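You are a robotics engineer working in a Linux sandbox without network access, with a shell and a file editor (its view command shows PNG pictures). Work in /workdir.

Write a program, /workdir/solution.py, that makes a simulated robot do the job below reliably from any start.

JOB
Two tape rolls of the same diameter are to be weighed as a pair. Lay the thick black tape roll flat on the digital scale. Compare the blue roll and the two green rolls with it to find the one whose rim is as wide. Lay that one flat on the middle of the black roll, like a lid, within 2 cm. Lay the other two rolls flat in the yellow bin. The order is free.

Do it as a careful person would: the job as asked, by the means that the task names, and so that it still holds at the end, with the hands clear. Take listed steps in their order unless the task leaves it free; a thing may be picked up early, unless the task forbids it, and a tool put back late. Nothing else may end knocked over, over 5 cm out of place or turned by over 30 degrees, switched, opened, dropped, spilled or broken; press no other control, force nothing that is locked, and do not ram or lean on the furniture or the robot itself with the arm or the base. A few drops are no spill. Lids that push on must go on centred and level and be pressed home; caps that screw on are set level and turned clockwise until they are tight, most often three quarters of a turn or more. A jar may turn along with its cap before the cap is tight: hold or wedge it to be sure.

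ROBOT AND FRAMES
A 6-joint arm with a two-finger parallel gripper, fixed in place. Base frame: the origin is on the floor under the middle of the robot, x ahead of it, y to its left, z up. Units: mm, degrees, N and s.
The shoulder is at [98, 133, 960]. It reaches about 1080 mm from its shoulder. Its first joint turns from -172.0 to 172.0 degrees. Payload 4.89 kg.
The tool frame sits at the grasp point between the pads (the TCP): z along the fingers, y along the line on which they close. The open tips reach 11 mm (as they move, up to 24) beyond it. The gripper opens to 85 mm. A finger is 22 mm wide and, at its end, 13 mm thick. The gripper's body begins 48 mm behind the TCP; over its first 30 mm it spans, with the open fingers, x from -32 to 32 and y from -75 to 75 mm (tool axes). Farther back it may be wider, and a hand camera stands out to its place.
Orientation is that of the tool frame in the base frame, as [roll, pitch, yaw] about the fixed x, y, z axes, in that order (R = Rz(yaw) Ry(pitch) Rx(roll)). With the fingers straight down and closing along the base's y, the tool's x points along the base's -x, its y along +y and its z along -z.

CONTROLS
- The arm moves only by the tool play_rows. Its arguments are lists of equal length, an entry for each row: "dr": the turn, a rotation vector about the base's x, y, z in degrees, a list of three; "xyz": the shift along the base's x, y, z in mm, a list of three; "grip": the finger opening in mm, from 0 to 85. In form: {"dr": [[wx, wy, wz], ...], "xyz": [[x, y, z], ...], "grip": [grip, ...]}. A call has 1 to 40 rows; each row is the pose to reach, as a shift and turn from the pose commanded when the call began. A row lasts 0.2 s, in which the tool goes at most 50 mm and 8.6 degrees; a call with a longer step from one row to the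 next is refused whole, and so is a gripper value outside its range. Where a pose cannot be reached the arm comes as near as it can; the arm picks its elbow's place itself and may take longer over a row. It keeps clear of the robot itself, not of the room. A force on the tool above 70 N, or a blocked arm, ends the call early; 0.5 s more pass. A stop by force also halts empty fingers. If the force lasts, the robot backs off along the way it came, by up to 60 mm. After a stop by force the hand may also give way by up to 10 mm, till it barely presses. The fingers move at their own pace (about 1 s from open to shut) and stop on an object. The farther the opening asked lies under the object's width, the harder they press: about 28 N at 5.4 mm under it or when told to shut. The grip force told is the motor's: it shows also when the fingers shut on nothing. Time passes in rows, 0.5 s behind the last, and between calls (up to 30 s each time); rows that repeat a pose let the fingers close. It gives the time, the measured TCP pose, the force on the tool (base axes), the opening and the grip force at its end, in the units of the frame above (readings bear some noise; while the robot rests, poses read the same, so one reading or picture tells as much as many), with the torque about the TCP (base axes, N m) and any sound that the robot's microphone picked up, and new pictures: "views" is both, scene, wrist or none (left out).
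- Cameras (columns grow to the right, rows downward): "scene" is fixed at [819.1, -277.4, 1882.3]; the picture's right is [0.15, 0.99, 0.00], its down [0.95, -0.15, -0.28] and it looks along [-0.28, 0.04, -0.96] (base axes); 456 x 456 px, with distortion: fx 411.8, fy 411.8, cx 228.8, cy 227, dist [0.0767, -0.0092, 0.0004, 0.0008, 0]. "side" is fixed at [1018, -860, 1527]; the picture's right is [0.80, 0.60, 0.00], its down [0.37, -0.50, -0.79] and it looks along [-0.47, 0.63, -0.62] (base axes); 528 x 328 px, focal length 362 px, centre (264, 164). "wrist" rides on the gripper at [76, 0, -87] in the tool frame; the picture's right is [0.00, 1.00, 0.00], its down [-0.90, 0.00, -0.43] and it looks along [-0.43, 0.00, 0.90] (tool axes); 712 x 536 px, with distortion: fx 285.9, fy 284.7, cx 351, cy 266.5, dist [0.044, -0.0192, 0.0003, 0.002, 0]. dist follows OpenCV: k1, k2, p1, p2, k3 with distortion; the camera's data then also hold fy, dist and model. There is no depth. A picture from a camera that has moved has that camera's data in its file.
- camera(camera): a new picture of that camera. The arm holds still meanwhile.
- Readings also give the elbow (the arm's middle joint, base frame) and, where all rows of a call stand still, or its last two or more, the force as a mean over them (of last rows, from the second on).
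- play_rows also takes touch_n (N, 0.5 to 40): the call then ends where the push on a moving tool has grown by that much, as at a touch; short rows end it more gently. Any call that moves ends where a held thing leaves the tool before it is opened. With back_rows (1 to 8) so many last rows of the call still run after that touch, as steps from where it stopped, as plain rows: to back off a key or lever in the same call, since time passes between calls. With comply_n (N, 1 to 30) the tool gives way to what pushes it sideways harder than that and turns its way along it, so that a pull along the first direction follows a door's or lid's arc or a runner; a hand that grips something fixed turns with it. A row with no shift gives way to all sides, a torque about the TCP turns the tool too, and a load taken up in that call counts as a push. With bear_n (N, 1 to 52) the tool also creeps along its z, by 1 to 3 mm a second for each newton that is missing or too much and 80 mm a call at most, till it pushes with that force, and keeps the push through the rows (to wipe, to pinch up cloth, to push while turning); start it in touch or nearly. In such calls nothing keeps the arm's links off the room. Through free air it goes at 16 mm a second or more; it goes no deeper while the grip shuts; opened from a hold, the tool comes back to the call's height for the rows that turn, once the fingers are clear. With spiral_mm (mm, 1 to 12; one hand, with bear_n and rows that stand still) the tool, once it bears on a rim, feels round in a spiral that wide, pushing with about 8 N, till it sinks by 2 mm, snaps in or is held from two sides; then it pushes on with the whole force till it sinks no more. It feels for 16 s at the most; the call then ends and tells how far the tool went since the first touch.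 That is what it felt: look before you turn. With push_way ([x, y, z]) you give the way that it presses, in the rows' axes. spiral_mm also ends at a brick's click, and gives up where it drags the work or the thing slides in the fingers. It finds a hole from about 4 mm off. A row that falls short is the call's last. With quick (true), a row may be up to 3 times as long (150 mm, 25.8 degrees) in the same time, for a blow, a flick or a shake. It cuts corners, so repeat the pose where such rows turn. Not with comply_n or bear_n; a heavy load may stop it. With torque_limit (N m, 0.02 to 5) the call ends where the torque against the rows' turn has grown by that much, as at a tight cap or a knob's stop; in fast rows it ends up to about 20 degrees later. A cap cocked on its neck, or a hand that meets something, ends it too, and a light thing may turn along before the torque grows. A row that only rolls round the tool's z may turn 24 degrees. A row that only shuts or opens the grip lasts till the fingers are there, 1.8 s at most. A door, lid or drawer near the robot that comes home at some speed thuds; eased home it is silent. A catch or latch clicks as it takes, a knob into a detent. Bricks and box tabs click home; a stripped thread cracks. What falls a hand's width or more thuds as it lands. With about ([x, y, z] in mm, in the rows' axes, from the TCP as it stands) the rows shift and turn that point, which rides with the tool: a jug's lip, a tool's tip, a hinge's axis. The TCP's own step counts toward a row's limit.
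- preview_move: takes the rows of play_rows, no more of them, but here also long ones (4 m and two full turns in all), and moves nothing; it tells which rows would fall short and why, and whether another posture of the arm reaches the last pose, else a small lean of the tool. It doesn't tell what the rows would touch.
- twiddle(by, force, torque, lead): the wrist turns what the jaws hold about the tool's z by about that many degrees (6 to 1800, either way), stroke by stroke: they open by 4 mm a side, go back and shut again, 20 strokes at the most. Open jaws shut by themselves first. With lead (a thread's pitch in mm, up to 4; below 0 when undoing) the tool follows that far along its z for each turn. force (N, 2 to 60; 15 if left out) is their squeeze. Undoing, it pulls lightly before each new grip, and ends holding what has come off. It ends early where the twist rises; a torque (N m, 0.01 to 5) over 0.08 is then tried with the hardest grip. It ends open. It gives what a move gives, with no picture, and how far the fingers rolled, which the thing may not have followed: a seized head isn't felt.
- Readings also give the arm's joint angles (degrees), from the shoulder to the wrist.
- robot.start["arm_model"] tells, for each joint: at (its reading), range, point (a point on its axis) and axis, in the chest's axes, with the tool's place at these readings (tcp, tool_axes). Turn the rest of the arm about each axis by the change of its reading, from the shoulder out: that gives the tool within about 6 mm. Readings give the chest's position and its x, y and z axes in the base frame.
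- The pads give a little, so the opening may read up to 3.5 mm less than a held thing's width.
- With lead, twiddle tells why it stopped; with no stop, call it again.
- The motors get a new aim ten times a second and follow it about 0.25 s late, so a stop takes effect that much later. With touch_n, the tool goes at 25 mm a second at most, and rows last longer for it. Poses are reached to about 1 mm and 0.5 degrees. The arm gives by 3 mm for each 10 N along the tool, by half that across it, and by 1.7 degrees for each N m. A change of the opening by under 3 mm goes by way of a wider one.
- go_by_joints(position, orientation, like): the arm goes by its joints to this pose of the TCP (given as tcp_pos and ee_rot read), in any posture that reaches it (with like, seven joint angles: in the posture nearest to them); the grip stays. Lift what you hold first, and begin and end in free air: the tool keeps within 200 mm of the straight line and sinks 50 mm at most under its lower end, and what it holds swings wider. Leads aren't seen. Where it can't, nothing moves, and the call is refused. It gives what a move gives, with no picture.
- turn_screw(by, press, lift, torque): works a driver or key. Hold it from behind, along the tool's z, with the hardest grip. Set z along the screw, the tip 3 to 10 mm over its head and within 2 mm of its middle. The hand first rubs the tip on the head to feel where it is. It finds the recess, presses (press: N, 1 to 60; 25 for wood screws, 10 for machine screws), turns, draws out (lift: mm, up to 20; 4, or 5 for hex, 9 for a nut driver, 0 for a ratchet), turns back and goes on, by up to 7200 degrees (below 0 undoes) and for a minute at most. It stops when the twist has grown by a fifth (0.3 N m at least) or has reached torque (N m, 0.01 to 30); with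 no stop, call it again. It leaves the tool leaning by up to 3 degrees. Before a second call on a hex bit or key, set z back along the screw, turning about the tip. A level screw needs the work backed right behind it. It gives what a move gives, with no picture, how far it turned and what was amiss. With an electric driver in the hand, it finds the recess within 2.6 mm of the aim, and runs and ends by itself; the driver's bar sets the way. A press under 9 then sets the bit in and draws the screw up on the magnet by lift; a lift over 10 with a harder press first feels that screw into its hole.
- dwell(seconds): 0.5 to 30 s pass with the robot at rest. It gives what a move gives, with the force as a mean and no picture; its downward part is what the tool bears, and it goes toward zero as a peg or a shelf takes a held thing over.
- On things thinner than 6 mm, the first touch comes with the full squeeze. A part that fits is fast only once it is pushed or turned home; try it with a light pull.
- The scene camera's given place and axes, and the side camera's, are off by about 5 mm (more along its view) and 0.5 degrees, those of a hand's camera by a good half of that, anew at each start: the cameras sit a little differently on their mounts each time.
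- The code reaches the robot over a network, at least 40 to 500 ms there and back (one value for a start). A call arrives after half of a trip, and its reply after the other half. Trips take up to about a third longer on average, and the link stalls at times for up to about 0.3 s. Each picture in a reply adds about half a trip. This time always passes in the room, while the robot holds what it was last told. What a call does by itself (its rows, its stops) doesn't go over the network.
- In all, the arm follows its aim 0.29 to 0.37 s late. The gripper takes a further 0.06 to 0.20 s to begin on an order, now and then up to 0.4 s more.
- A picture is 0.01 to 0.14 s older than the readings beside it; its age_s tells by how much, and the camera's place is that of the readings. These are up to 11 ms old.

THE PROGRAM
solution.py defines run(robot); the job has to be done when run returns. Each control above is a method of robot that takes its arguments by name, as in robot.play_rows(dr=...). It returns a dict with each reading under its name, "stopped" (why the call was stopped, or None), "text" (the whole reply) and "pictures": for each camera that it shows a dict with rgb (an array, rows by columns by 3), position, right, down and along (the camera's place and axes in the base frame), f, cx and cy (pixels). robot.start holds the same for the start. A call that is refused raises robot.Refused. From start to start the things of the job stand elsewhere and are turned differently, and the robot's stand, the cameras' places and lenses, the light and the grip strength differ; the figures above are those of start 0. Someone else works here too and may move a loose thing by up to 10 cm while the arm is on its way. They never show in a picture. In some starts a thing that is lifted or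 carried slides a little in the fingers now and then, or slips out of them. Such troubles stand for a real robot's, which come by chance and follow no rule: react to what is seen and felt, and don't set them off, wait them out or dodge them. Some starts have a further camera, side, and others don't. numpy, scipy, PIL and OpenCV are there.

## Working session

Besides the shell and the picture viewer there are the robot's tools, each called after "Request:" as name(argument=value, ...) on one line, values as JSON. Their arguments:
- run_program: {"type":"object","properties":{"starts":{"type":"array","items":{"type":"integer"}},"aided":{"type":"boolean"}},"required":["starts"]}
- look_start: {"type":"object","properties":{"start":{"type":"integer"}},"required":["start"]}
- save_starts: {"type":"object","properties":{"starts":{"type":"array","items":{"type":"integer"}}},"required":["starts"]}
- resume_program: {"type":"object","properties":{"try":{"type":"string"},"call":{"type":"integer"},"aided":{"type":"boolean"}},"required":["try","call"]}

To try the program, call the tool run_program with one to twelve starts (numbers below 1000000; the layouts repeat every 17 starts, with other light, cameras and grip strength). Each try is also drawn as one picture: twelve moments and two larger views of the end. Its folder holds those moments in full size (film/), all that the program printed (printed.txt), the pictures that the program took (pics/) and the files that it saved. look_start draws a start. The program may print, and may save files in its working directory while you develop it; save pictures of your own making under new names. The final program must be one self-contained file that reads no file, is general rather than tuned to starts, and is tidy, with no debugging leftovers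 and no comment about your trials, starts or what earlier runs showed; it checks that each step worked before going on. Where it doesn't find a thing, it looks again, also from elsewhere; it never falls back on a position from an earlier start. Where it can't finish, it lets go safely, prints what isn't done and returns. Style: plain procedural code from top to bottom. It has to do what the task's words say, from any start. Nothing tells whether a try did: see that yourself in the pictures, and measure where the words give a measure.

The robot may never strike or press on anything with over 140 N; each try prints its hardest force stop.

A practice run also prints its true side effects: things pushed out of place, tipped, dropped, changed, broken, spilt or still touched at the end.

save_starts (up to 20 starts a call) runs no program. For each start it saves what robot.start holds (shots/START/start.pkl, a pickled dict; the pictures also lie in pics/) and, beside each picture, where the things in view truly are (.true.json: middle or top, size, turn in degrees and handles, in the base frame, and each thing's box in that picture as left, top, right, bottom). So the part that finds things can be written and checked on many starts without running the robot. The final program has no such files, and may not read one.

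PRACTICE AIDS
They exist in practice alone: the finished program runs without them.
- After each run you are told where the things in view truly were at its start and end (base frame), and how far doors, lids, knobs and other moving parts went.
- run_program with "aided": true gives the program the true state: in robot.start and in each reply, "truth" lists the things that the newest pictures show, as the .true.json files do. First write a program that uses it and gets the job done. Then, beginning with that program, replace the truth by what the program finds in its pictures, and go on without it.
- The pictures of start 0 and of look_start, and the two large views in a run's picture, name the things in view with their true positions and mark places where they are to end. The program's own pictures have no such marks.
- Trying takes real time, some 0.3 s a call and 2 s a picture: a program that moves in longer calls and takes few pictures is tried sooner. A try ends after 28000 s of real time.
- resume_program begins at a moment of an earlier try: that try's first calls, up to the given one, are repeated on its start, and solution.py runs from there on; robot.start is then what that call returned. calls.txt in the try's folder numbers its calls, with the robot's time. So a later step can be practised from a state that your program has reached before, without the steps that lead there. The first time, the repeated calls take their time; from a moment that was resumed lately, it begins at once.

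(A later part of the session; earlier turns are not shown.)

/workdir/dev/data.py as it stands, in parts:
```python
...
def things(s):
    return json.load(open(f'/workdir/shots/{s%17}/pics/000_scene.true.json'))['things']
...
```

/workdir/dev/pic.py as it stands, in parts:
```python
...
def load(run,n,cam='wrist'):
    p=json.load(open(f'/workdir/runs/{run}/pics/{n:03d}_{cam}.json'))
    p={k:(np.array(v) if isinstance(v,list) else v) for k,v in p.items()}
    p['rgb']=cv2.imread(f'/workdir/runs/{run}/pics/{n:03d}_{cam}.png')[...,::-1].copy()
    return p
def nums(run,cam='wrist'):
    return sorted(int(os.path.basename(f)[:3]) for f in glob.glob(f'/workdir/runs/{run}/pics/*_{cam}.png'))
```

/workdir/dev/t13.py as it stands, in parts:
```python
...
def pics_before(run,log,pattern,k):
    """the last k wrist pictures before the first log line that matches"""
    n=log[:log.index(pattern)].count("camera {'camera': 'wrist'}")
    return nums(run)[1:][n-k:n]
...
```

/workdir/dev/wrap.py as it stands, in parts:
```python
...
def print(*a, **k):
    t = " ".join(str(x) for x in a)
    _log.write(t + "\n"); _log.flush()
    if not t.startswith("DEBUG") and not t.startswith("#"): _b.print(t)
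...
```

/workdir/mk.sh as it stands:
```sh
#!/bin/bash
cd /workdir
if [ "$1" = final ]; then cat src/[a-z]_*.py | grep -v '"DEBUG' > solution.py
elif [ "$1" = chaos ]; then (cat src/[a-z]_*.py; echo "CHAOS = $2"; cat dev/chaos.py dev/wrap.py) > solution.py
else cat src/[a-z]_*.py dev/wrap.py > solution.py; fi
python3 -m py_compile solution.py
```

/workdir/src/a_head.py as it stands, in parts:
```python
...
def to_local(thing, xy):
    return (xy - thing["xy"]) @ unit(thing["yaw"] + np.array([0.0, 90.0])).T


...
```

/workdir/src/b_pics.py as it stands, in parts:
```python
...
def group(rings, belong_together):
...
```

```bash
cd /workdir && cat src/e_plan.py src/f_job.py
```

```text
# ---------------------------------------------------------------- room for the hand

def tip_reach(opening):
    """How far the finger tips reach beyond the TCP."""
    return np.interp(opening, [20, 40, 62, 85], [24, 22, 18, 11])


def hand_points(*openings):
    """Points on the fingers, links, body and camera, in the tool frame."""
    boxes = [((-19, 19), (45, 75), (-95, -34)), ((-32, 32), (0, 42), (-98, -48)), ((-38, 38), (0, 28), (-160, -98)),
             ((-54, -31), (0, 17), (-121, -82)), ((62, 98), (0, 14), (-114, -92)), ((78, 88), (0, 14), (-92, -82))]
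    for opening in openings:
        inner, tip = opening / 2, tip_reach(opening)
        boxes += [((-11, 11), (inner, inner + 13), (tip - 38, tip)),
                  ((-18, 18), (inner, min(inner + 32, 75)), (-48, tip - 38))]
    points = [point for box in boxes for point in itertools.product(
        *[np.linspace(low, high, int((high - low) / 16) + 2) for low, high in box])]
    return np.r_[points, np.multiply(points, [1, -1, 1])]


def bin_clearance(world, points):
    """The distance of each point from the bin's walls."""
    local = np.abs(to_local(world["bin"], points[..., :2]))
    beside = np.maximum((BIN_INSIDE - local).min(-1), (local - BIN_RIM).max(-1))
    above = points[..., 2] - world["bin"]["top"]
    return np.where(above > 0, np.hypot(above, np.maximum(beside, 0)), beside)


def roll_clearance(roll, points):
    beside = length(points[..., :2] - roll["top"][:2]) - roll["rim"]
    above = points[..., 2] - roll["top"][2]
    return np.where(above > 0, np.hypot(above, np.maximum(beside, 0)), beside)


def map_clutter(arm, views, roll):
    """Distances to whatever stands around the roll: all space is taken that no view sees bare bench through."""
    step = 4.0
    cells = grid(roll["top"], 150, step)
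    levels = arm["bench"] + np.arange(4, CARRY_HEIGHT, step)
    taken = np.ones(cells.shape[:2] + levels.shape, bool)
    for view in views:
        rgb = view["image"]
        bench = np.nanpercentile(sample(view, at_height(cells, arm["bench"])).min(-1), 70)
        bare = (rgb.min(-1) > 0.62 * bench) & (np.ptp(rgb, axis=-1) < 0.2 * rgb.max(-1))
        solid = ~bare & (yellowness(rgb) < 0.3 * rgb.max(-1))
        solid = cv2.morphologyEx(solid.astype(np.float32), cv2.MORPH_CLOSE, np.ones((11, 11)))
        for k, z in enumerate(levels):
            taken[..., k] &= ~(sample(view, at_height(cells, z), solid) < 0.3)
    taken[length(cells - roll["top"][:2]) < roll["rim"] + 7] = False
    for k in range(1, len(levels)):
        taken[..., k] &= binary_dilation(taken[..., k - 1]) if k % 2 else taken[..., k - 1]
    taken = np.maximum.accumulate(taken[..., ::-1], axis=-1)[..., ::-1]
    taken[0, 0, 0] = True
    distance = np.where(taken, 0.5 - distance_transform_edt(taken), distance_transform_edt(~taken) - 0.5)
    return {"corner": np.r_[cells[0, 0], levels[0]], "step": step, "distance": distance * step}


def clutter_clearance(clutter, points):
    cells = np.moveaxis((points - clutter["corner"]) / clutter["step"], -1, 0)
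    over = np.maximum(cells[2] - clutter["distance"].shape[2], 0) * clutter["step"]
    return map_coordinates(clutter["distance"], cells, order=1, mode="nearest") + over


def make_hold(roll, lean, side):
    """A grip on the roll: across it (side 0), or on its wall with one finger in the hole (side 1 or -1)."""
    width = roll["rim"] - roll["core"] + CARDBOARD + 1.5 if side else 2 * roll["rim"]
    cos, sin = unit(lean)
    depth = min(roll["height"] - 3.5 - 11 * abs(sin), 30.0)
    axis = np.array([sin, 0.0, -cos])
    contact = np.array([0.0, side * (roll["rim"] - width / 2), tip_reach(width) - depth / 2 / cos])
    return {"roll": roll, "top": contact + axis * depth / 2, "axis": axis, "lean": lean, "width": width, "depth": depth,
            "approach": min(width + 18, OPEN), "release": width + (18 if side else 9)}


def workable(arm, places, yaws, lean):
    """Whether the hand can come straight down to each place."""
    return reachable(arm, places, yaws, lean) & reachable(arm, places + HOVER * UP, yaws, lean)


def camera_ahead(hold, axes, way):
    """How well the camera leads the held roll along this way: 1 ahead, -1 behind."""
    return unit(bearing(axes @ (CAMERA_PLACE - hold["top"]))) @ unit(bearing(way))


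def plan_grip(arm, world, roll, clutter):
    """The hold, yaw and lean that suit the roll's goal and leave the hand the most room, and that room."""
    slant = tilt(roll["axis"]) if tilt(roll["axis"]) > 8 else 0.0
    along, across = slant * unit(YAWS - bearing(roll["axis"])).T
    lean_costs = BIN_LEANS if roll["goal"] == "bin" else STACK_LEANS
    side_costs = {0: 0, 1: 8, -1: 8} if 2 * roll["rim"] + 16 < OPEN else {1: 0, -1: 0}
    yaw_costs = 0.4 * np.abs(across) + np.abs(YAWS - arm["yaw"]) / 150
    for top, yaw in roll["failed"]:
        if length(top - roll["top"]) < 8:
            yaw_costs += 5 * ramp(length(unit(YAWS) - unit(yaw)), 0.6, 0.1)
    options = []
    for lean, side in itertools.product(lean_costs, side_costs):
        hold, leans = make_hold(roll, lean, side), lean - along
        axes = tool_axes(YAWS, leans)
        places = roll["top"] - axes @ hold["top"]
        points = places[:, None] + hand_points(hold["width"], hold["approach"]) @ axes.transpose(0, 2, 1)
        room = np.min([clutter_clearance(clutter, points), bin_clearance(world, points),
                       5 * (points[..., 2] - arm["bench"])], axis=(0, 2))
        score = np.minimum(room, 13) + 0.1 * np.minimum(room, 40) - lean_costs[lean] - side_costs[side] - yaw_costs
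        if roll["goal"] == "black roll":
            score += 3 * camera_ahead(hold, axes, goal_top(arm, world, roll) - roll["top"])
        fits = workable(arm, places, YAWS, leans) & (np.abs(leans) < 60) & (np.abs(across) < (5 if side else 18))
        options += [(score[k], hold, YAWS[k], leans[k], room[k]) for k in np.flatnonzero(fits)]
    if not options:
        raise Setback(f"the {roll['colour']} roll is out of reach")
    best = max(options, key=lambda option: option[0])
    print("DEBUG grip", roll["colour"], "hold lean", best[1]["lean"], "side %.0f" % best[1]["top"][1], "yaw %.0f lean %.0f room %.1f" % best[2:])
    return best[1:]


def room_for_laying(arm, world, top, clutter=None):
    """For each of YAWS, the room that the hand has when the held roll's top is at this place."""
    hold = arm["hold"]
    axes = tool_axes(YAWS, hold["lean"])
    places = top - axes @ hold["top"]
    points = places[:, None] + hand_points(hold["release"]) @ axes.transpose(0, 2, 1)
    room = bin_clearance(world, points)
    if clutter:
        room = np.minimum(room, clutter_clearance(clutter, points))
    return np.where(workable(arm, places, YAWS, hold["lean"]), room.min(1), -np.inf)


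def plan_on_top(arm, world):
    """The place and yaw for laying the held roll on the scale or on the black roll."""
    hold = arm["hold"]
    top = goal_top(arm, world, hold["roll"])
    room = room_for_laying(arm, world, top)
    score = np.minimum(room, 25) - np.abs(YAWS - arm["yaw"]) / 40
    if hold["roll"]["goal"] == "black roll":
        score += 4 * camera_ahead(hold, tool_axes(YAWS, hold["lean"]), top - hold["roll"]["top"])
    if room.max() < 3:
        raise Setback(f"there is no room for the hand over the {hold['roll']['goal']}")
    return top, YAWS[np.where(room >= 3, score, -np.inf).argmax()]


def plan_aside(arm, world):
    """The place and yaw for putting the held roll aside: where it, or one as large, was taken from the bench."""
    roll = arm["hold"]["roll"]
    others = [other for other in world["rolls"] if other is not roll]
    best = (-50.0, roll["top"], arm["yaw"])
    for place in world["cleared"]:
        free = min([place["rim"]] + [length(other["top"][:2] - place["xy"]) - other["rim"] for other in others])
        if free > roll["rim"] - 3:
            top = at_height(place["xy"], arm["bench"] + roll["height"])
            score = (np.minimum(room_for_laying(arm, world, top, place["clutter"]), 40)
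                     - np.abs(YAWS - arm["yaw"]) / 40 - length(top - held_top(arm)) / 50)
            if score.max() > best[0]:
                best = (score.max(), top, YAWS[score.argmax()])
    return best[1:]


def plan_in_bin(arm, world):
    """The place and yaw in the bin with the most room, sparing some for the other roll."""
    box, hold = world["bin"], arm["hold"]
    roll = hold["roll"]
    inside = [other for other in world["rolls"] if other is not roll and in_bin(world, other["top"])]
    local = grid((0, 0), BIN_INSIDE[1], 3.0).reshape(-1, 2)
    local = local[(np.abs(local) < BIN_INSIDE - roll["rim"]).all(1)]
    tops = at_height(to_base(box, local), arm["bench"] + BIN_FLOOR + roll["height"])
    free = (BIN_INSIDE - np.abs(local)).min(1) - roll["rim"]
    for other in inside:
        free = np.minimum(free, length(tops[:, :2] - other["top"][:2]) - other["rim"] - roll["rim"])

    hand = hand_points(hold["width"], hold["release"]) - hold["top"]
    levels = tops[0, 2] + hand @ tool_axes(0.0, hold["lean"])[2]
    sunk = hand[levels <= box["top"]]
    outline = cv2.convexHull(np.float32(sunk @ tool_axes(0.0, hold["lean"])[:2].T), returnPoints=False).ravel()
    widest = np.r_[sunk[outline], hand[(levels > box["top"]) & (levels < box["top"] + 15)]]
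    tips = hand[np.argsort(levels)[:24]]
    yaws = box["yaw"] % 180 + np.add.outer([-180, 0, 180, 360], np.arange(-40, 41, 10)).ravel()
    rooms = np.full((len(yaws), len(tops)), -np.inf)
    for yaw, room in zip(yaws, rooms):
        axes = tool_axes(yaw, hold["lean"])
        fits = (free > 1) & workable(arm, tops - axes @ hold["top"], yaw, hold["lean"])
        room[fits] = np.min([free[fits], bin_clearance(world, tops[fits, None] + widest @ axes.T).min(1)]
                            + [roll_clearance(other, tops[fits, None] + tips @ axes.T).min(1) for other in inside], axis=0)
    rooms -= np.abs(yaws - arm["yaw"])[:, None] / 100
    good = rooms.max(0) > 1
    if not good.any():
        raise Setback("there is no room for the hand in the bin")
    tops, room, yaws = tops[good], rooms.max(0)[good], yaws[rooms.argmax(0)][good]

    score = room
    if not inside:
        beside = np.minimum(room, cdist(tops, tops) - 2 * roll["rim"])
        for tip in tips:
            places = tops + tool_axes(yaws, hold["lean"]) @ tip
            beside = np.minimum(beside, cdist(tops[:, :2], places[:, :2]) - roll["rim"])
        score = np.minimum(room, beside.max(1) - 1)
    best = np.argmax(score + 0.1 * room)
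    print("DEBUG bin", to_local(box, tops[best, :2]).round(), "yaw %.0f room %.1f pair %.1f" % (yaws[best], room[best], score[best]))
    return tops[best], yaws[best]


# ---------------------------------------------------------------- handling a roll

def check_hold(arm, view):
    """Measures how the roll sits in the fingers; returns how far it has sagged or slid."""
    hold, top = arm["hold"], held_top(arm)
    for seen in sightings([view], dict(hold["roll"], top=top), top, 170, tilts=(0, 7, 15)):
        off = seen["top"] - top
        print("DEBUG in hand", off.round(1), "tilt %.1f cover %.2f" % (tilt(seen["axis"]), seen["cover"]))
        if abs(off[2]) < 45 and length(off) < 120:
            hold["top"] = arm["turn"].inv().apply(seen["top"] - arm["tcp"])
            hold["axis"] = arm["turn"].inv().apply(seen["axis"])
            return length(off)
    return 0.0


def grip(arm, world, roll, hold, yaw, lean):
    """Closes the fingers on the roll, after a last look from just above it."""
    offset = tool_axes(yaw, lean) @ hold["top"]
    hover = roll["top"] - offset + HOVER * (roll["axis"] if hold["top"][1] else UP)
    arm["grip"] = hold["approach"]
    travel(arm, hover, yaw, lean)
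    if feel(arm, hover, yaw, lean, 10):
        raise Setback(f"something is in the way over the {roll['colour']} roll")
    seen = candidates(world, [hand_view(arm)], roll, roll["top"], 170, tilts={0, round(tilt(roll["axis"]) / 12) * 12})
    print("DEBUG hover", [(s["top"] - roll["top"]).round(1) for s in seen])
    if not seen or length(seen[0]["top"][:2] - roll["top"][:2]) > 5:
        roll["top"] = seen[0]["top"] if seen else roll["top"]
        raise Setback(f"the {roll['colour']} roll does not show where it was")
    tcp = at_height(seen[0]["top"][:2], roll["top"][2]) - offset
    if feel(arm, tcp, yaw, lean, 4) and length(arm["tcp"] - tcp) > 4:
        raise Setback(f"the fingers met something at the {roll['colour']} roll")
    print("DEBUG at grip", (arm["tcp"] - tcp).round(1))
    set_grip(arm, 0)
    print("DEBUG width", arm["width"], round(hold["width"], 1))
    if abs(arm["width"] - hold["width"]) > 5:
        arm["grip"] = hold["approach"]
        raise Setback(f"the fingers did not get the {roll['colour']} roll")
    arm["hold"] = hold


def pick_up(arm, world, roll, views):
    """Chooses a grip from the views, takes the roll, lifts it and makes sure that it sits well."""
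    clutter = map_clutter(arm, views, roll)
    hold, yaw, lean, room = plan_grip(arm, world, roll, clutter)
    if room < 9:
        clutter = map_clutter(arm, views + look_aslant(arm, roll["top"]), roll)
        hold, yaw, lean, room = plan_grip(arm, world, roll, clutter)
    roll["failed"].append((roll["top"], yaw))
    grip(arm, world, roll, hold, yaw, lean)
    roll["failed"].pop()
    if abs(roll["top"][2] - roll["height"] - arm["bench"]) < 4 and not in_bin(world, roll["top"]):
        world["cleared"].append({"xy": roll["top"][:2], "rim": roll["rim"], "clutter": clutter})
    rise(arm)
    if check_hold(arm, hand_view(arm)) > hold["depth"] / 2 + 2 and roll["attempts"] < ATTEMPTS / 2:
        raise Setback(f"the {roll['colour']} roll has slid in the fingers")


def goal_in_place(world, roll, view):
    """Whether the view shows the roll's goal where it is thought to be."""
    if roll["goal"] == "black roll":
        black = world["rolls"][0]
        seen = sightings([view], black, black["top"], 130)
        print("DEBUG goal", [(s["top"] - black["top"]).round(1) for s in seen])
        return bool(seen) and length(seen[0]["top"] - black["top"]) < 6
    known = world[roll["goal"]]
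    seen = fit_outline([view], known, roll["goal"])
    print("DEBUG goal", seen and ((seen["xy"] - known["xy"]).round(1), round(seen["yaw"] - known["yaw"], 1)))
    return bool(seen) and length(seen["xy"] - known["xy"]) < 6 and abs(seen["yaw"] - known["yaw"]) < 3


def find_goal(arm, world, roll):
    """Looks anew, with an empty hand, for the roll's goal and for the rolls that have been laid there."""
    before = goal_top(arm, world, roll)
    if roll["goal"] == "black roll":
        check_roll(arm, world, world["rolls"][0])
    else:
        find_station(arm, world, roll["goal"])
    for other in world["rolls"]:
        if other["done"] and other["goal"] == roll["goal"]:
            check_roll(arm, world, other)
    roll["goal_state"] = "certain" if length(goal_top(arm, world, roll) - before) < 6 else "found"


def lower(arm, top, yaw):
    """Lowers the held roll until it touches; tells whether that was at the level meant."""
    hold = arm["hold"]
    axes = tool_axes(yaw, hold["lean"])
    sag = hold["roll"]["rim"] * length((axes @ hold["axis"])[:2])
    tcp = top - axes @ hold["top"]
    travel(arm, tcp, yaw, hold["lean"])
    touched = feel(arm, tcp + (sag + 8) * UP, yaw, hold["lean"], 5) or feel(arm, tcp - 8 * UP, yaw, hold["lean"], 1.5)
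    print("DEBUG down", (arm["tcp"] - tcp).round(1), "sag %.1f" % sag, touched)
    return touched and arm["tcp"][2] < tcp[2] + sag + 10


def withdraw(arm):
    """Opens the fingers as far as was asked last, and draws the empty hand up out of a narrow place."""
    if arm["tcp"][2] < arm["bench"] + CARRY_HEIGHT:
        set_grip(arm, arm["grip"])
        feel(arm, arm["tcp"] + 35 * UP, arm["yaw"], arm["lean"], 5)
        rise(arm)
    arm["grip"] = OPEN


def release(arm):
    hold = arm["hold"]
    hold["roll"]["top"] = held_top(arm)
    arm["grip"], arm["hold"] = hold["release"], None
    withdraw(arm)


def lay_down(arm, world, roll):
    """Carries the held roll to its goal, checks both from above, and lays it there."""
    hold = arm["hold"]
    plan = plan_in_bin if roll["goal"] == "bin" else plan_on_top
    top, yaw = plan(arm, world)
    in_line = CAMERA_PLACE if roll["goal"] == "black roll" else hold["top"]
    travel(arm, top - tool_axes(yaw, hold["lean"]) @ in_line * [1, 1, 0], yaw, hold["lean"])
    view = hand_view(arm)
    check_hold(arm, view)
    as_expected = roll["goal_state"] == "certain" or goal_in_place(world, roll, view)
    if not (as_expected and lower(arm, *plan(arm, world))):
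        roll["goal_state"] = "in doubt"
        raise Setback(f"the place for the {roll['colour']} roll is not as expected")
    release(arm)


def let_go(arm, world):
    """Frees the hand and draws it up; a roll still held is put aside."""
    if arm["hold"]:
        lower(arm, *plan_aside(arm, world))
        release(arm)
    else:
        withdraw(arm)


# ---------------------------------------------------------------- the job

def assign_goals(world):
    """The roll whose rim is most like the black one's is its lid; the others go to the bin."""
    black, *others = world["rolls"]
    others.sort(key=lambda roll: abs(roll["rim"] - black["rim"]))
    world["rolls"] = [black, *others]
    for roll, goal in zip(world["rolls"], ("scale", "black roll", "bin", "bin")):
        roll.update(goal=goal, goal_state="found", done=False, attempts=0, failed=[])
    print("Rims:", ", ".join(f"{roll['colour']} {2 * roll['rim']:.0f} mm" for roll in world["rolls"]))


def get_bearings(arm, world):
    if "rolls" not in world:
        survey(arm, world)
        assign_goals(world)
    for name in ("bin", "scale"):
        if name not in world:
            find_station(arm, world, name, world["scene"])
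            print("DEBUG", name, world[name], arm["bench"])


def open_rolls(world):
    """The rolls that are still to be laid and can be; the lid has to wait for the black roll."""
    return [roll for roll in world["rolls"] if not roll["done"] and roll["attempts"] < ATTEMPTS
            and (roll["goal"] != "black roll" or world["rolls"][0]["done"])]


def place_next_roll(arm, world):
    """One attempt at the next roll. Only in the bin may a roll stay as it has fallen."""
    roll = open_rolls(world)[0]
    roll["attempts"] += 1
    let_go(arm, world)
    if roll["goal_state"] == "in doubt":
        find_goal(arm, world, roll)
        return
    views = locate(arm, world, roll)
    roll["done"] = roll["goal"] == "bin" and lies_right(arm, world, roll)
    if not roll["done"]:
        pick_up(arm, world, roll, views)
        lay_down(arm, world, roll)
        check_roll(arm, world, roll)


def check_all(arm, world):
    let_go(arm, world)
    for roll in world["rolls"]:
        if roll["done"] and not covered(world, roll):
            check_roll(arm, world, roll)


def clear_off(arm, world):
    let_go(arm, world)
    travel(arm, *arm["home"])


def attempt(step, arm, world, times=1):
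    """Runs a step until it goes through, so many times at most; tells whether it did."""
    for _ in range(times):
        try:
            step(arm, world)
            return True
        except (Setback, arm["robot"].Refused) as setback:
            print(f"Setback: {setback}.")
    return False


def run(robot):
    warnings.simplefilter("ignore", RuntimeWarning)
    arm, world = make_arm(robot), {"cleared": []}
    if attempt(get_bearings, arm, world, times=3):
        while open_rolls(world):
            attempt(place_next_roll, arm, world)
            if not open_rolls(world):
                attempt(check_all, arm, world, times=2)
        left = [f"the {roll['colour']} roll does not lie flat {'in' if roll['goal'] == 'bin' else 'on'} the {roll['goal']}"
                for roll in world["rolls"] if not roll["done"]]
    else:
        left = ["no roll has been laid"]
    if not attempt(clear_off, arm, world, times=3):
        left.append("the hand is not clear")
    print(f"Not done: {'; '.join(left)}." if left else "Done.")
```

```bash
cd /workdir && ls dev runs | head -150 && cat dev/ed.py dev/pic.py dev/t13.py dev/t15.py dev/t16.py dev/t10.py dev/sum.sh dev/wrap.py dev/chaos.py dev/chaos_drop.py
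```

```text
dev:
ba.py
base.py
binfit.py
c.py
chaos.py
chaos_drop.py
data.py
ed.py
g.py
m1.png
m2.png
m3.png
mont.py
pic.py
show.py
sum.sh
t1.py
t10.py
t11.py
t12.py
t13.py
t14.py
t15.py
t16.py
t2.py
t3.py
t4.py
t5.py
t6.py
t7.py
t8.py
t9.py
vis.py
wrap.py

runs:
002_start0
003_start1
003_start11
003_start12
003_start16
003_start4
003_start6
004_start0
005_start0
006_start1
006_start11
006_start4
006_start6
007_start2
007_start3
007_start5
007_start7
007_start8
007_start9
008_start104
008_start105
008_start107
008_start109
008_start110
008_start111
008_start112
008_start114
008_start115
008_start116
008_start117
008_start118
009_start119
009_start120
009_start123
009_start125
009_start130
009_start134
009_start136
009_start137
009_start140
009_start142
009_start147
009_start151
010_start137
011_start137
012_start105
013_start147
015_start17
015_start18
015_start19
015_start20
015_start22
015_start28
016_start125
017_start125
018_start17
018_start19
018_start21
018_start23
018_start28
018_start32
def sub(path, old, new, count=1):
    path='/workdir/src/'+path
    s=open(path).read()
    assert s.count(old)>=1, (path, old)
    open(path,'w').write(s.replace(old,new,count))
def between(path, a, b, new):
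    path='/workdir/src/'+path
    s=open(path).read()
    i=s.index(a); j=s.index(b,i+1) if b else len(s)
    open(path,'w').write(s[:i]+new+s[j:])
import json,cv2,numpy as np,sys,glob,os
sys.path.insert(0,'/workdir')
def load(run,n,cam='wrist'):
    p=json.load(open(f'/workdir/runs/{run}/pics/{n:03d}_{cam}.json'))
    p={k:(np.array(v) if isinstance(v,list) else v) for k,v in p.items()}
    p['rgb']=cv2.imread(f'/workdir/runs/{run}/pics/{n:03d}_{cam}.png')[...,::-1].copy()
    return p
def nums(run,cam='wrist'):
    return sorted(int(os.path.basename(f)[:3]) for f in glob.glob(f'/workdir/runs/{run}/pics/*_{cam}.png'))
import sys,pickle,re,types;sys.path.insert(0,'/workdir/dev')
from pic import *
from mont import mont
import solution as S, warnings, builtins
from solution import *
print=builtins.print
warnings.simplefilter('ignore')
def setup(run,start):
    arm=make_arm(types.SimpleNamespace(start=pickle.load(open(f'/workdir/shots/{start}/start.pkl','rb'))))
    log=open(f'/workdir/runs/{run}/log.txt').read()
    arm['mount']=np.array(re.search(r'mount \[(.*?)\]',log).group(1).split(),float)
    arm['bench']=float(re.search(r'DEBUG bin \{.*\} (\S+)',log).group(1))
    return arm,log
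def pics_before(run,log,pattern,k):
    """the last k wrist pictures before the first log line that matches"""
    n=log[:log.index(pattern)].count("camera {'camera': 'wrist'}")
    return nums(run)[1:][n-k:n]
if __name__=='__main__':
  for run,start,pat,top in (('009_start130',130,'room -2.9',[868.7,-481.1,867.6]),('009_start147',147,'room -2.3',[868.5,-481.1,871.5])):
    arm,log=setup(run,start)
    ns=pics_before(run,log,pat,5); print(ns,arm['bench'])
    vs=[make_view(load(run,n),arm['mount']) for n in ns]
    roll={'top':np.array(top),'rim':30.7,'core':20.6,'height':top[2]-arm['bench']}
    c=map_clutter(arm,vs,roll)
    ys=np.arange(-70.,21,10); print('yaw',ys)
    for lean in (5,8,11,14,17):
        hold=make_hold(roll,lean,0); ax=tool_axes(ys,lean); pl=roll['top']-ax@hold['top']
        P=pl[:,None]+hand_points(hold['width'],hold['approach'])@ax.transpose(0,2,1)
        print(lean,clutter_clearance(c,P).min(1).round(1),posture(arm,pl+70*UP,ys,lean)[0].round(3)[::3])
    h=(c['distance']<0).sum(-1)*4
    im=cv2.resize(cv2.applyColorMap(np.clip(h*1.8,0,255).astype(np.uint8),cv2.COLORMAP_TURBO)[...,::-1],(525,525),interpolation=cv2.INTER_NEAREST).copy()
    th={'xy':np.array([795.,-456]),'yaw':-135.}
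    q=to_base(th,np.array([[29,19],[-29,19],[-29,-19],[29,-19.]]))
    cv2.polylines(im,[((q-top[:2])*1.75+262).astype(np.int32)[:,::-1].copy()],True,(255,255,255))
    hold=make_hold(roll,14,0);ax=tool_axes(-30.,14);P=roll['top']-ax@hold['top']+hand_points(hold['width'],hold['approach'])@ax.T
    d=clutter_clearance(c,P)
    for p,dd in zip(P,d): cv2.circle(im,tuple(((p[:2]-top[:2])*1.75+262).astype(int)[::-1].tolist()),1 if dd>0 else 3,(255,255,255) if dd>0 else (255,0,255),-1)
    globals().setdefault('ims',[]).append(im); print(P[d<-2].round()[:6].tolist())
  mont(ims,2,'/workdir/dev/m1.png')
import sys;sys.path.insert(0,'/workdir/dev')
from t13 import *
run='018_start19'
log=open(f'/workdir/runs/{run}/log.txt').read()
mount=np.array(re.search(r'mount \[(.*?)\]',log).group(1).split(),float)
ns=pics_before(run,log,'DEBUG scale',2); print(ns)
ims=[]
for n in ns:
    v=make_view(load(run,n),mount)
    im=(np.clip(np.nan_to_num(sample(v,at_height(grid((297,-396),180,0.7),868.))),0,1.2)*210).astype(np.uint8).copy()
    for xy,c in (((297,-396),(0,255,0)),((284,-384),(255,0,0))):
        q=to_base({'xy':np.array(xy),'yaw':225.},SCALE_TOP*np.array([[1,1],[-1,1],[-1,-1],[1,-1.]]))
        for p in q: cv2.circle(im,tuple(((p-(297,-396))/.7+257).astype(int)[::-1].tolist()),3,c,-1)
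    ims.append(im)
    r=search_outline(v,np.array([297,-396.]),210,868.,scale_evidence); print(r)
log=open('/workdir/runs/015_start28/log.txt').read()
ims.append(cv2.resize(load('015_start28',114)['rgb'],(684,515)))
cv2.imwrite('/workdir/dev/m1.png',np.hstack(ims)[...,::-1])
import sys;sys.path.insert(0,'/workdir/dev')
from t13 import *
def dbg(run,n,top):
    log=open(f'/workdir/runs/{run}/log.txt').read()
    mount=np.array(re.search(r'mount \[(.*?)\]',log).group(1).split(),float)
    v=make_view(load(run,n),mount); top=np.array(top)
    orig=S.measure_ring
    def spy(view,m,c,z):
        r=orig(view,m,c,z)
        if length(m-top[:2])<25: print('  peak',(m-top[:2]).round(),round(float(c),1),r and (r['colour'],r['cover'],round(r['core'],1)))
        return r
    S.measure_ring=spy; S.find_rings(v,top,170,top[2]); S.measure_ring=orig
    sp=unit(np.arange(0,360,5.))
    for c in (36,38.,41,44):
        rad,good=rough_core_edge(v,top[:2],sp,c,top[2]); print(' core',c,good.sum(),np.percentile(rad[good],[10,50,90]).round(1) if good.any() else '', (lambda r:r and r['cover'])(orig(v,top[:2],c,top[2])))
    print(np.nanmedian(along_spokes(v,top[:2],sp,np.array([39.6,47,51]),top[2]),axis=0).round(2).tolist())
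dbg('015_start28',114,[810.2,11.2,875.3])
log=open('/workdir/runs/018_start21/log.txt').read()
dbg('018_start21',pics_before('018_start21',log,'Setback: the blue roll does not',1)[0],[797.4,44,875.])
import sys,time;sys.path.insert(0,'dev')
from data import *
from pic import *
from solution import *
print=__builtins__.print
import warnings; warnings.simplefilter('ignore')
N=[0,0]
def ev(pic,s,tag,verbose):
    v=make_view(pic); t=time.time(); rs=find_rings(v,np.array([650,-250.]),650,875.); t=time.time()-t
    txt=[];used=set()
    for c,xy,R,z in rolls(s):
        hit=None
        for k,r in enumerate(rs):
            f=(v['eye'][2]-z)/(v['eye'][2]-875); p=v['eye']+(r['point']-v['eye'])*f
            if np.linalg.norm(p[:2]-xy)<30: hit=(r,p,f);used.add(k)
        u=project(v,np.r_[xy,z])
        if hit:
            N[0]+=1;N[1]+=hit[0]['cover']
            r,p,f=hit; txt.append(f"{c[:3]}{'' if c==r['colour'] else '!!'} e{np.linalg.norm(p[:2]-xy):.0f} c{r['cover']:.1f}")
        elif 20<u[0]<v['image'].shape[1]-20 and 20<u[1]<(290 if tag=='w' else v['image'].shape[0]-20): txt.append(f'{c} MISS {u.round()}')
    txt+=[f"FALSE {r['colour']} {r['point'].round()} {r['core']:.0f} {r['cover']:.1f}" for k,r in enumerate(rs) if k not in used]
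    l=' | '.join(txt)
    if verbose or 'MISS' in l or 'FALSE' in l or '!!' in l: print(s,tag,f'{t:.1f}s',l)
for s,d in starts():
    ev(d['pictures']['scene'],s,'s',0);ev(d['pictures']['wrist'],s,'w',0)
for s,o in views():
    for r in o[1:]: ev(r['pictures']['wrist'],s,'w',0)
print(N[0],N[1]/N[0])
mount=np.array([2.33,-1.21,-0.08,-0.19,0.13,0.15])
for n,mid,z,c in ((109,(339,-312),1010.5,'blue'),(48,(415,-375),1031,'black')):
    view=make_view(load('005_start0',n),mount);t=time.time()
    top=np.r_[mid,z]
    print([(s['top'].round(1),tilt(s['axis']).round(1),s['cover']) for s in sightings([view],{'top':top,'colour':c,'core':41.2},top,100,(0,7,15))],time.time()-t)
#!/bin/bash
# usage: sum.sh runprefix [extra grep -v pattern]
for d in /workdir/runs/$1_start*; do echo "== ${d##*/}"; grep -v '^#' $d/log.txt | grep -v "DEBUG bin {\|DEBUG scale\|Rims\|at grip\|DEBUG width\|DEBUG mount${2:+\\|$2}" | sed 's/DEBUG //; s/np.float64//g; s/array//g; s/[][()]//g; s/  */ /g' | cut -c1-130 | tr '\n' '|' ; echo; done


# ======== development wrapper
import sys as _sys, time as _time, traceback as _tb, builtins as _b
_log = None
def print(*a, **k):
    t = " ".join(str(x) for x in a)
    _log.write(t + "\n"); _log.flush()
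    if not t.startswith("DEBUG") and not t.startswith("#"): _b.print(t)
class _Spy:
    def __init__(s, r): s.r = r; s.start = r.start; s.Refused = r.Refused; s.n = 0; s.seen = {}
    def __getattr__(s, name):
        def call(**k):
            o = getattr(s.r, name)(**k); s.n += 1
            if name == "play_rows":
                print("#", s.n, "t%.0f" % o["clock"], len(k["xyz"]), "rows g%.0f" % k["grip"][-1], "touch" if "touch_n" in k else "", o["tcp_pos"], "w", o["grip_width"], "F", o["wrist_force"], "M", o["moment"], o["stopped"] or "",
                      [l for l in o["text"].split("\n") if l.split(":")[0] not in ("clock","tcp_pos","ee_rot","wrist_force","moment","grip_width","grasp_force","joint angles","elbow","chest position","chest axes","mean force","joints allow a turn about the tool's z of","truth")] or "")
            else: print("#", s.n, name, k)
            if o.get("truth") and o.get("pictures"):
                print("#   truth", [(t["name"][:4], t.get("centre", t.get("top")), t.get("tilt")) for t in o["truth"] if "tape" in t["name"] or t["name"] in ("done bin", "digital scale pan")])
            return o
        return call
_run = run
def run(robot):
    global _log
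    _log = open("log.txt", "w"); t = _time.time()
    try: _run(_Spy(robot))
    except Exception: print(_tb.format_exc()[-700:])
    print("DEBUG real %.0f cpu %.0f" % (_time.time() - t, _time.process_time()))

# ======== chaos: wrong beliefs
_lay, _loc, _plan, _hold = lay_down, locate, plan_grip, make_hold
_rng = np.random.default_rng()
def lay_down(arm, world, roll):
    n = roll["n"] = roll.get("n", 0) + 1
    if n == 1 and _rng.random() < 0.3:
        raise Setback("CHAOS put back")
    if not roll.get("chaos"):
        roll["chaos"] = True
        d = unit(_rng.uniform(0, 360)) * _rng.uniform(30, 100)
        inside = [o for o in world["rolls"] if o is not roll and o["done"] and o["goal"] == "bin"]
        if roll["goal"] == "black roll": world["rolls"][0]["top"] = world["rolls"][0]["top"] + np.r_[d, 0]
        elif inside: inside[0]["top"] = at_height(2 * world["bin"]["xy"] - inside[0]["top"][:2], inside[0]["top"][2])
        else: world[roll["goal"]] = dict(world[roll["goal"]], xy=world[roll["goal"]]["xy"] + d)
        print("DEBUG chaos belief", roll["colour"], d.round(), bool(inside))
    return _lay(arm, world, roll)
def locate(arm, world, roll):
    if not roll.get("lost") and roll["goal"] != "bin" and _rng.random() < 0.4:
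        roll["top"] = roll["top"] + np.r_[unit(bearing(np.array([600, -400]) - roll["top"][:2])) * 380, 0]
        print("DEBUG chaos lost", roll["colour"])
    roll["lost"] = True
    return _loc(arm, world, roll)
_wall = _rng.random() < 0.6
def make_hold(roll, lean, side):
    return _hold(roll, lean, side or (1 if _wall else 0))

# ======== chaos: drop each roll once at an awkward place
_lay = lay_down
_rng = np.random.default_rng()
def lay_down(arm, world, roll):
    if roll.get("dropped") or roll["goal"] not in CHAOS:
        return _lay(arm, world, roll)
    roll["dropped"] = True
    hold = arm["hold"]
    top, yaw = plan_laying(arm, world, roll)
    back = unit(bearing(roll["top"] - top))
    if roll["goal"] == "scale": spot = top[:2] + back * _rng.uniform(70, 125)
    elif roll["goal"] == "black roll": spot = top[:2] + back * _rng.uniform(35, 100)
    else:
        inside = [o for o in world["rolls"] if o is not roll and in_bin(world, o["top"])]
        if inside and _rng.random() < 0.6: spot = inside[0]["top"][:2] + unit(_rng.uniform(0, 360)) * _rng.uniform(10, 40)
        else:
            d = next(d for d in range(300) if not in_bin(world, top[:2] + back * d))
            spot = top[:2] + back * (d + 4 + _rng.uniform(-25, 25))
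    travel(arm, at_height(spot, top[2]) - tool_axes(yaw, hold["lean"]) @ hold["top"], yaw, hold["lean"])
    print("DEBUG chaos drop", roll["colour"], spot.round())
    z = [[0.0, 0.0, 0.0]] * 3
    arm["robot"].play_rows(dr=z, xyz=z, grip=[85.0] * 3)
    arm["robot"].play_rows(dr=z[:2], xyz=[[0, 0, 20.], [0, 0, 40.]], grip=[85.0] * 2)
    take_readings(arm, arm["robot"].play_rows(dr=z, xyz=z, grip=[0.0] * 3))
    move(arm, arm["tcp"])
```

```bash
cd /workdir && ./mk.sh && cat dev/data.py dev/mont.py && ls shots shots/2 shots/2/* && python3 -c "
import json,glob
f=glob.glob('shots/2/**/*scene*.true.json',recursive=True)[0]
for t in json.load(open(f)) if isinstance(json.load(open(f)),list) else json.load(open(f)).items(): print(t)
" && ls runs/018_start19 && grep -v '^#' runs/018_start19/log.txt | head -20
```

```text
import pickle,json,glob,numpy as np
def things(s):
    return json.load(open(f'/workdir/shots/{s%17}/pics/000_scene.true.json'))['things']
def rolls(s):
    nm={'duct tape':'black','masking tape':'blue','insulating tape':'green'}
    return [(nm[t['name']],np.array(t['centre'][:2]),t['size'][0]/2,t['foot_top_z'][1]) for t in things(s) if t['name'] in nm]
def starts():
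    for f in sorted(glob.glob('/workdir/shots/*/start.pkl'),key=lambda f:int(f.split('/')[-2])):
        yield int(f.split('/')[-2]),pickle.load(open(f,'rb'))
def views():
    for f in sorted(glob.glob('/workdir/runs/003_start*/views.pkl')):
        yield int(f.split('/')[-2].split('start')[1]),pickle.load(open(f,'rb'))
import pickle,sys,numpy as np,cv2
def mont(ims,cols,out,scale=1):
    h=max(i.shape[0] for i in ims);w=max(i.shape[1] for i in ims)
    rows=(len(ims)+cols-1)//cols
    M=np.zeros((rows*h,cols*w,3),np.uint8)
    for k,i in enumerate(ims): M[k//cols*h:k//cols*h+i.shape[0],k%cols*w:k%cols*w+i.shape[1]]=i
    if scale!=1: M=cv2.resize(M,None,fx=scale,fy=scale,interpolation=cv2.INTER_AREA)
    cv2.imwrite(out,M[...,::-1])
if __name__=='__main__':
    cam=sys.argv[1];ss=list(map(int,sys.argv[4:]))
    ims=[]
    for s in ss:
        d=pickle.load(open(f'shots/{s}/start.pkl','rb'))
        i=np.ascontiguousarray(d['pictures'][cam]['rgb']);cv2.putText(i,str(s),(5,20),0,.7,(255,0,0),2);ims.append(i)
    mont(ims,int(sys.argv[2]),sys.argv[3])
shots/2/start.pkl

shots:
0
1
10
11
12
13
130
14
147
15
16
17
18
19
2
3
4
5
6
7
8
9

shots/2:
pics
start.pkl

shots/2/pics:
000_scene.json
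000_scene.png
000_scene.true.json
000_side.json
000_side.png
000_side.true.json
000_wrist.json
000_wrist.png
000_wrist.true.json
('time_s', 0.0)
('things', [{'name': 'duct tape', 'centre': [481.0, -305.0, 874.0], 'size': [115.0, 115.0, 48.0], 'yaw': 62.0, 'tilt': 0, 'foot_top_z': [850.0, 898.0], 'box': [247, 212, 300, 266]}, {'name': 'digital scale pan', 'top': [310.0, -409.0, 868.0], 'size': [146.0, 140.0], 'yaw': -135.0}, {'name': 'masking tape', 'centre': [506.0, -73.0, 862.0], 'size': [112.0, 112.0, 25.0], 'yaw': 153.0, 'tilt': 0, 'foot_top_z': [850.0, 875.0], 'box': [254, 128, 301, 174]}, {'name': 'insulating tape', 'centre': [587.0, -507.0, 859.0], 'size': [62.0, 62.0, 19.0], 'yaw': 129.0, 'tilt': 0, 'foot_top_z': [850.0, 869.0], 'box': [312, 314, 343, 345]}, {'name': 'done bin', 'top': [467.0, -622.0, 854.0], 'size': [142.0, 227.0], 'yaw': 45.0}, {'name': 'insulating tape', 'centre': [695.0, -170.0, 859.0], 'size': [62.0, 62.0, 19.0], 'yaw': 33.0, 'tilt': 0, 'foot_top_z': [850.0, 869.0], 'box': [344, 172, 373, 198]}, {'name': 'pre-inked stamp', 'centre': [651.0, -325.0, 889.0], 'size': [62.0, 30.0, 78.0], 'yaw': -135.0, 'tilt': 0, 'foot_top_z': [850.0, 928.0], 'box': [334, 233, 361, 262]}, {'name': 'date stamp', 'centre': [690.0, -420.0, 891.0], 'size': [58.0, 38.0, 82.0], 'yaw': -135.0, 'tilt': 0, 'foot_top_z': [850.0, 932.0], 'box': [356, 269, 393, 302]}, {'name': 'earth lead', 'centre': [835.0, -107.0, 853.0], 'corners': [[895.0, -45.0, 854.0], [895.0, -45.0, 854.0], [772.0, -164.0, 853.0], [772.0, -164.0, 853.0]], 'top_z': 854.0, 'box': [389, 136, 435, 184]}, {'name': 'digital scale', 'centre': [297.0, -396.0, 859.0], 'size': [170.0, 220.0, 18.0], 'yaw': -135.0, 'tilt': 0, 'foot_top_z': [850.0, 868.0], 'box': [135, 227, 251, 342]}, {'name': 'earth lead', 'centre':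 [871.0, -142.0, 853.0], 'corners': [[930.0, -81.0, 854.0], [930.0, -81.0, 854.0], [808.0, -199.0, 853.0], [808.0, -199.0, 853.0]], 'top_z': 854.0, 'box': [406, 148, 452, 197]}])
calls.txt
film
film.png
log.txt
pics
printed.txt
solution.py
DEBUG mount [ 0.88  0.1  -0.16  0.13  0.05  0.03] [5, 5, 5, 4]
Rims: black 114 mm, blue 111 mm, green 62 mm, green 62 mm
DEBUG bin {'xy': array([ 467.3499835, -622.0131862]), 'yaw': np.float64(44.91928041733965), 'top': np.float64(960.3330381785272)} 850.3330381785272
DEBUG scale {'xy': array([ 284.09730113, -383.74688378]), 'yaw': np.float64(225.38276122343947), 'top': np.float64(868.3330381785272)} 850.3330381785272
DEBUG located black [ 481.5 -305.4  898.5] tilt 0.1 cover 1.00
DEBUG grip black hold lean 0 side -47 yaw -10 lean 0 room 40.3
DEBUG hover [array([-0.3,  0.3, -0.1])]
DEBUG at grip [ 0.6 -0.6 -0.7]
DEBUG width 19.1 20.7
DEBUG in hand [0.3 0.1 0.2] tilt 0.6 cover 0.82
DEBUG chaos belief black [-35.  91.] False
DEBUG in hand [ 0.2 -0.   0.4] tilt 0.3 cover 0.81
DEBUG goal (array([-9.3,  5.5]), np.float64(6.8))
Setback: the place for the black roll is not as expected.
DEBUG down [-0.2 -0.3  0.1] sag 0.3 True
DEBUG located black [ 482.1 -305.3  898.6] tilt 0.3 cover 1.00
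DEBUG grip black hold lean 0 side -47 yaw 190 lean 0 room 61.6
DEBUG hover [array([58.7, -9.1, -0.3])]
Setback: the black roll does not show where it was.
DEBUG located black [ 540.2 -314.2  898.5] tilt 0.1 cover 1.00
```

```bash
cd /workdir && cat > dev/t17.py <<'EOF'
"""dataset of station views: initial pair and peek views"""
import sys;sys.path.insert(0,'/workdir/dev')
from t13 import *
from data import things
def truth(start,name):
    if name=='scale':
        t=[t for t in things(start) if t['name']=='digital scale'][0]; return {'xy':np.array(t['centre'][:2]),'yaw':t['yaw']%360,'top':868.}
    t=[t for t in things(start) if t['name']=='done bin'][0]; return {'xy':np.array(t['top'][:2]),'yaw':t['yaw']%360,'top':960.}
def cases():
    for d in sorted(glob.glob('/workdir/runs/0*_start*')):
        run=os.path.basename(d); start=int(run.split('start')[1])
        if not os.path.exists(d+'/log.txt'): continue
        log=open(d+'/log.txt').read()
        if 'DEBUG scale {' not in log or 'DEBUG mount' not in log: continue
        if len(nums(run))-1!=log.count("camera {'camera': 'wrist'}"): continue
        mount=np.array(re.search(r'mount \[(.*?)\]',log).group(1).split(),float)
        bench=float(re.search(r'DEBUG bin \{.*\} (\S+)',log).group(1))
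        c={'run':run,'start':start,'mount':mount,'bench':bench,'scale':pics_before(run,log,'DEBUG scale {',2),'bin':pics_before(run,log,'DEBUG bin {',2),'peek':[]}
        n=0;colour=None; N=nums(run)[1:]
        for l in log.split('\n'):
            if "camera {'camera': 'wrist'}" in l: n+=1
            if l.startswith('DEBUG grip'): colour=l.split()[2]
            if l.startswith('DEBUG goal') and colour in('black','green'): c['peek'].append(('scale' if colour=='black' else 'bin',N[n-1]))
        m=re.search(r"DEBUG scale \{'xy': array\(\[(.*?)\]\), 'yaw': np.float64\((.*?)\)",log)
        c['got']=(np.array(m.group(1).split(','),float),float(m.group(2)))
        yield c
if __name__=='__main__':
    C=list(cases()); pickle.dump(C,open('/workdir/dev/cases.pkl','wb'))
    for c in C:
        t=truth(c['start'],'scale')
        print(c['run'],c['start']%17,to_local(t,c['got'][0]).round(1),round((c['got'][1]-t['yaw']+180)%360-180,1),len(c['peek']))
EOF
python3 dev/t17.py; nproc
```

```text
2Traceback (most recent call last):
  File "/workdir/dev/t17.py", line 30, in <module>
    t=truth(c['start'],'scale')
  File "/workdir/dev/t17.py", line 7, in truth
    t=[t for t in things(start) if t['name']=='digital scale'][0]; return {'xy':np.array(t['centre'][:2]),'yaw':t['yaw']%360,'top':868.}
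      ~~~~~~~~~~~~~~~~~~~~~~~~~~~~~~~~~~~~~~~~~~~~~~~~~~~~~~~~^^^
IndexError: list index out of range
```

```bash
cd /workdir && python3 dev/t15.py
```

```text
[23, 25]
{'xy': array([ 223.37823732, -608.69893291]), 'yaw': 272.0, 'top': 868.0, 'score': np.float32(0.6038354)}
{'xy': array([ 292.6839612 , -400.16795022]), 'yaw': 224.0, 'top': 868.0, 'score': np.float32(0.6229507)}
```

```bash
cd /workdir && python3 - <<'EOF'
import sys;sys.path.insert(0,'dev')
from data import *
for s in range(17): print(s,[(t['name'][:22],t.get('centre',t.get('top'))[:2],t.get('size'),t.get('yaw')) for t in things(s) if 'scale' in t['name'] or 'bin' in t['name']])
EOF
```

```text
0 [('digital scale pan', [416.0, -373.0], [146.0, 140.0], -135.0), ('done bin', [591.0, -527.0], [142.0, 227.0], 45.0)]
1 [('digital scale pan', [345.0, -444.0], [146.0, 140.0], -135.0), ('done bin', [482.0, -655.0], [142.0, 227.0], -153.0), ('digital scale', [333.0, -431.0], [170.0, 220.0, 18.0], -135.0), ('digital scale tare but', [233.0, -409.0], None, None), ('finished parts bin', [482.0, -655.0], [150.0, 235.0, 110.0], -153.0)]
2 [('digital scale pan', [310.0, -409.0], [146.0, 140.0], -135.0), ('done bin', [467.0, -622.0], [142.0, 227.0], 45.0), ('digital scale', [297.0, -396.0], [170.0, 220.0, 18.0], -135.0)]
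3 [('digital scale pan', [381.0, -479.0], [146.0, 140.0], -135.0), ('done bin', [565.0, -688.0], [142.0, 227.0], -131.0)]
4 [('digital scale pan', [416.0, -373.0], [146.0, 140.0], -135.0), ('done bin', [573.0, -587.0], [142.0, 227.0], 45.0), ('digital scale', [403.0, -360.0], [170.0, 220.0, 18.0], -135.0), ('digital scale tare but', [303.0, -339.0], None, None), ('finished parts bin', [573.0, -587.0], [150.0, 235.0, 110.0], 45.0)]
5 [('digital scale pan', [416.0, -444.0], [146.0, 140.0], -135.0), ('done bin', [574.0, -681.0], [142.0, 227.0], 31.0), ('digital scale tare but', [304.0, -409.0], None, None), ('digital scale', [403.0, -431.0], [170.0, 220.0, 18.0], -135.0)]
6 [('digital scale pan', [416.0, -444.0], [146.0, 140.0], -135.0), ('done bin', [565.0, -577.0], [142.0, 227.0], -41.0), ('digital scale', [403.0, -431.0], [170.0, 220.0, 18.0], -135.0), ('digital scale tare but', [304.0, -409.0], None, None), ('finished parts bin', [565.0, -577.0], [150.0, 235.0, 110.0], -41.0)]
7 [('digital scale pan', [381.0, -409.0], [146.0, 140.0], -135.0), ('done bin', [572.0, -599.0], [142.0, 227.0], -142.0), ('digital scale', [368.0, -396.0], [170.0, 220.0, 18.0], -135.0), ('digital scale tare but', [268.0, -374.0], None, None)]
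8 [('digital scale pan', [345.0, -373.0], [146.0, 140.0], -135.0), ('done bin', [475.0, -573.0], [142.0, 227.0], 55.0)]
9 [('digital scale pan', [345.0, -373.0], [146.0, 140.0], -135.0), ('done bin', [514.0, -606.0], [142.0, 227.0], -124.0)]
10 [('digital scale pan', [381.0, -338.0], [146.0, 140.0], -135.0), ('done bin', [538.0, -551.0], [142.0, 227.0], 45.0)]
11 [('digital scale pan', [416.0, -444.0], [146.0, 140.0], -135.0), ('done bin', [542.0, -599.0], [142.0, 227.0], 136.0), ('digital scale tare but', [304.0, -409.0], None, None), ('digital scale', [403.0, -431.0], [170.0, 220.0, 18.0], -135.0)]
12 [('digital scale pan', [381.0, -409.0], [146.0, 140.0], -135.0), ('done bin', [543.0, -652.0], [142.0, 227.0], 51.0), ('digital scale', [368.0, -396.0], [170.0, 220.0, 18.0], -135.0), ('digital scale tare but', [268.0, -374.0], None, None)]
13 [('digital scale pan', [451.0, -409.0], [146.0, 140.0], -135.0), ('done bin', [594.0, -623.0], [142.0, 227.0], 40.0)]
14 [('digital scale pan', [380.0, -409.0], [146.0, 140.0], -135.0), ('done bin', [538.0, -671.0], [142.0, 227.0], 44.0)]
15 [('digital scale pan', [345.0, -444.0], [146.0, 140.0], -135.0), ('done bin', [484.0, -594.0], [142.0, 227.0], -47.0), ('digital scale tare but', [233.0, -409.0], None, None), ('digital scale', [332.0, -431.0], [170.0, 220.0, 18.0], -135.0), ('finished parts bin', [484.0, -594.0], [150.0, 235.0, 110.0], -47.0)]
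16 [('digital scale pan', [416.0, -444.0], [146.0, 140.0], -135.0), ('done bin', [573.0, -658.0], [142.0, 227.0], 45.0)]
```

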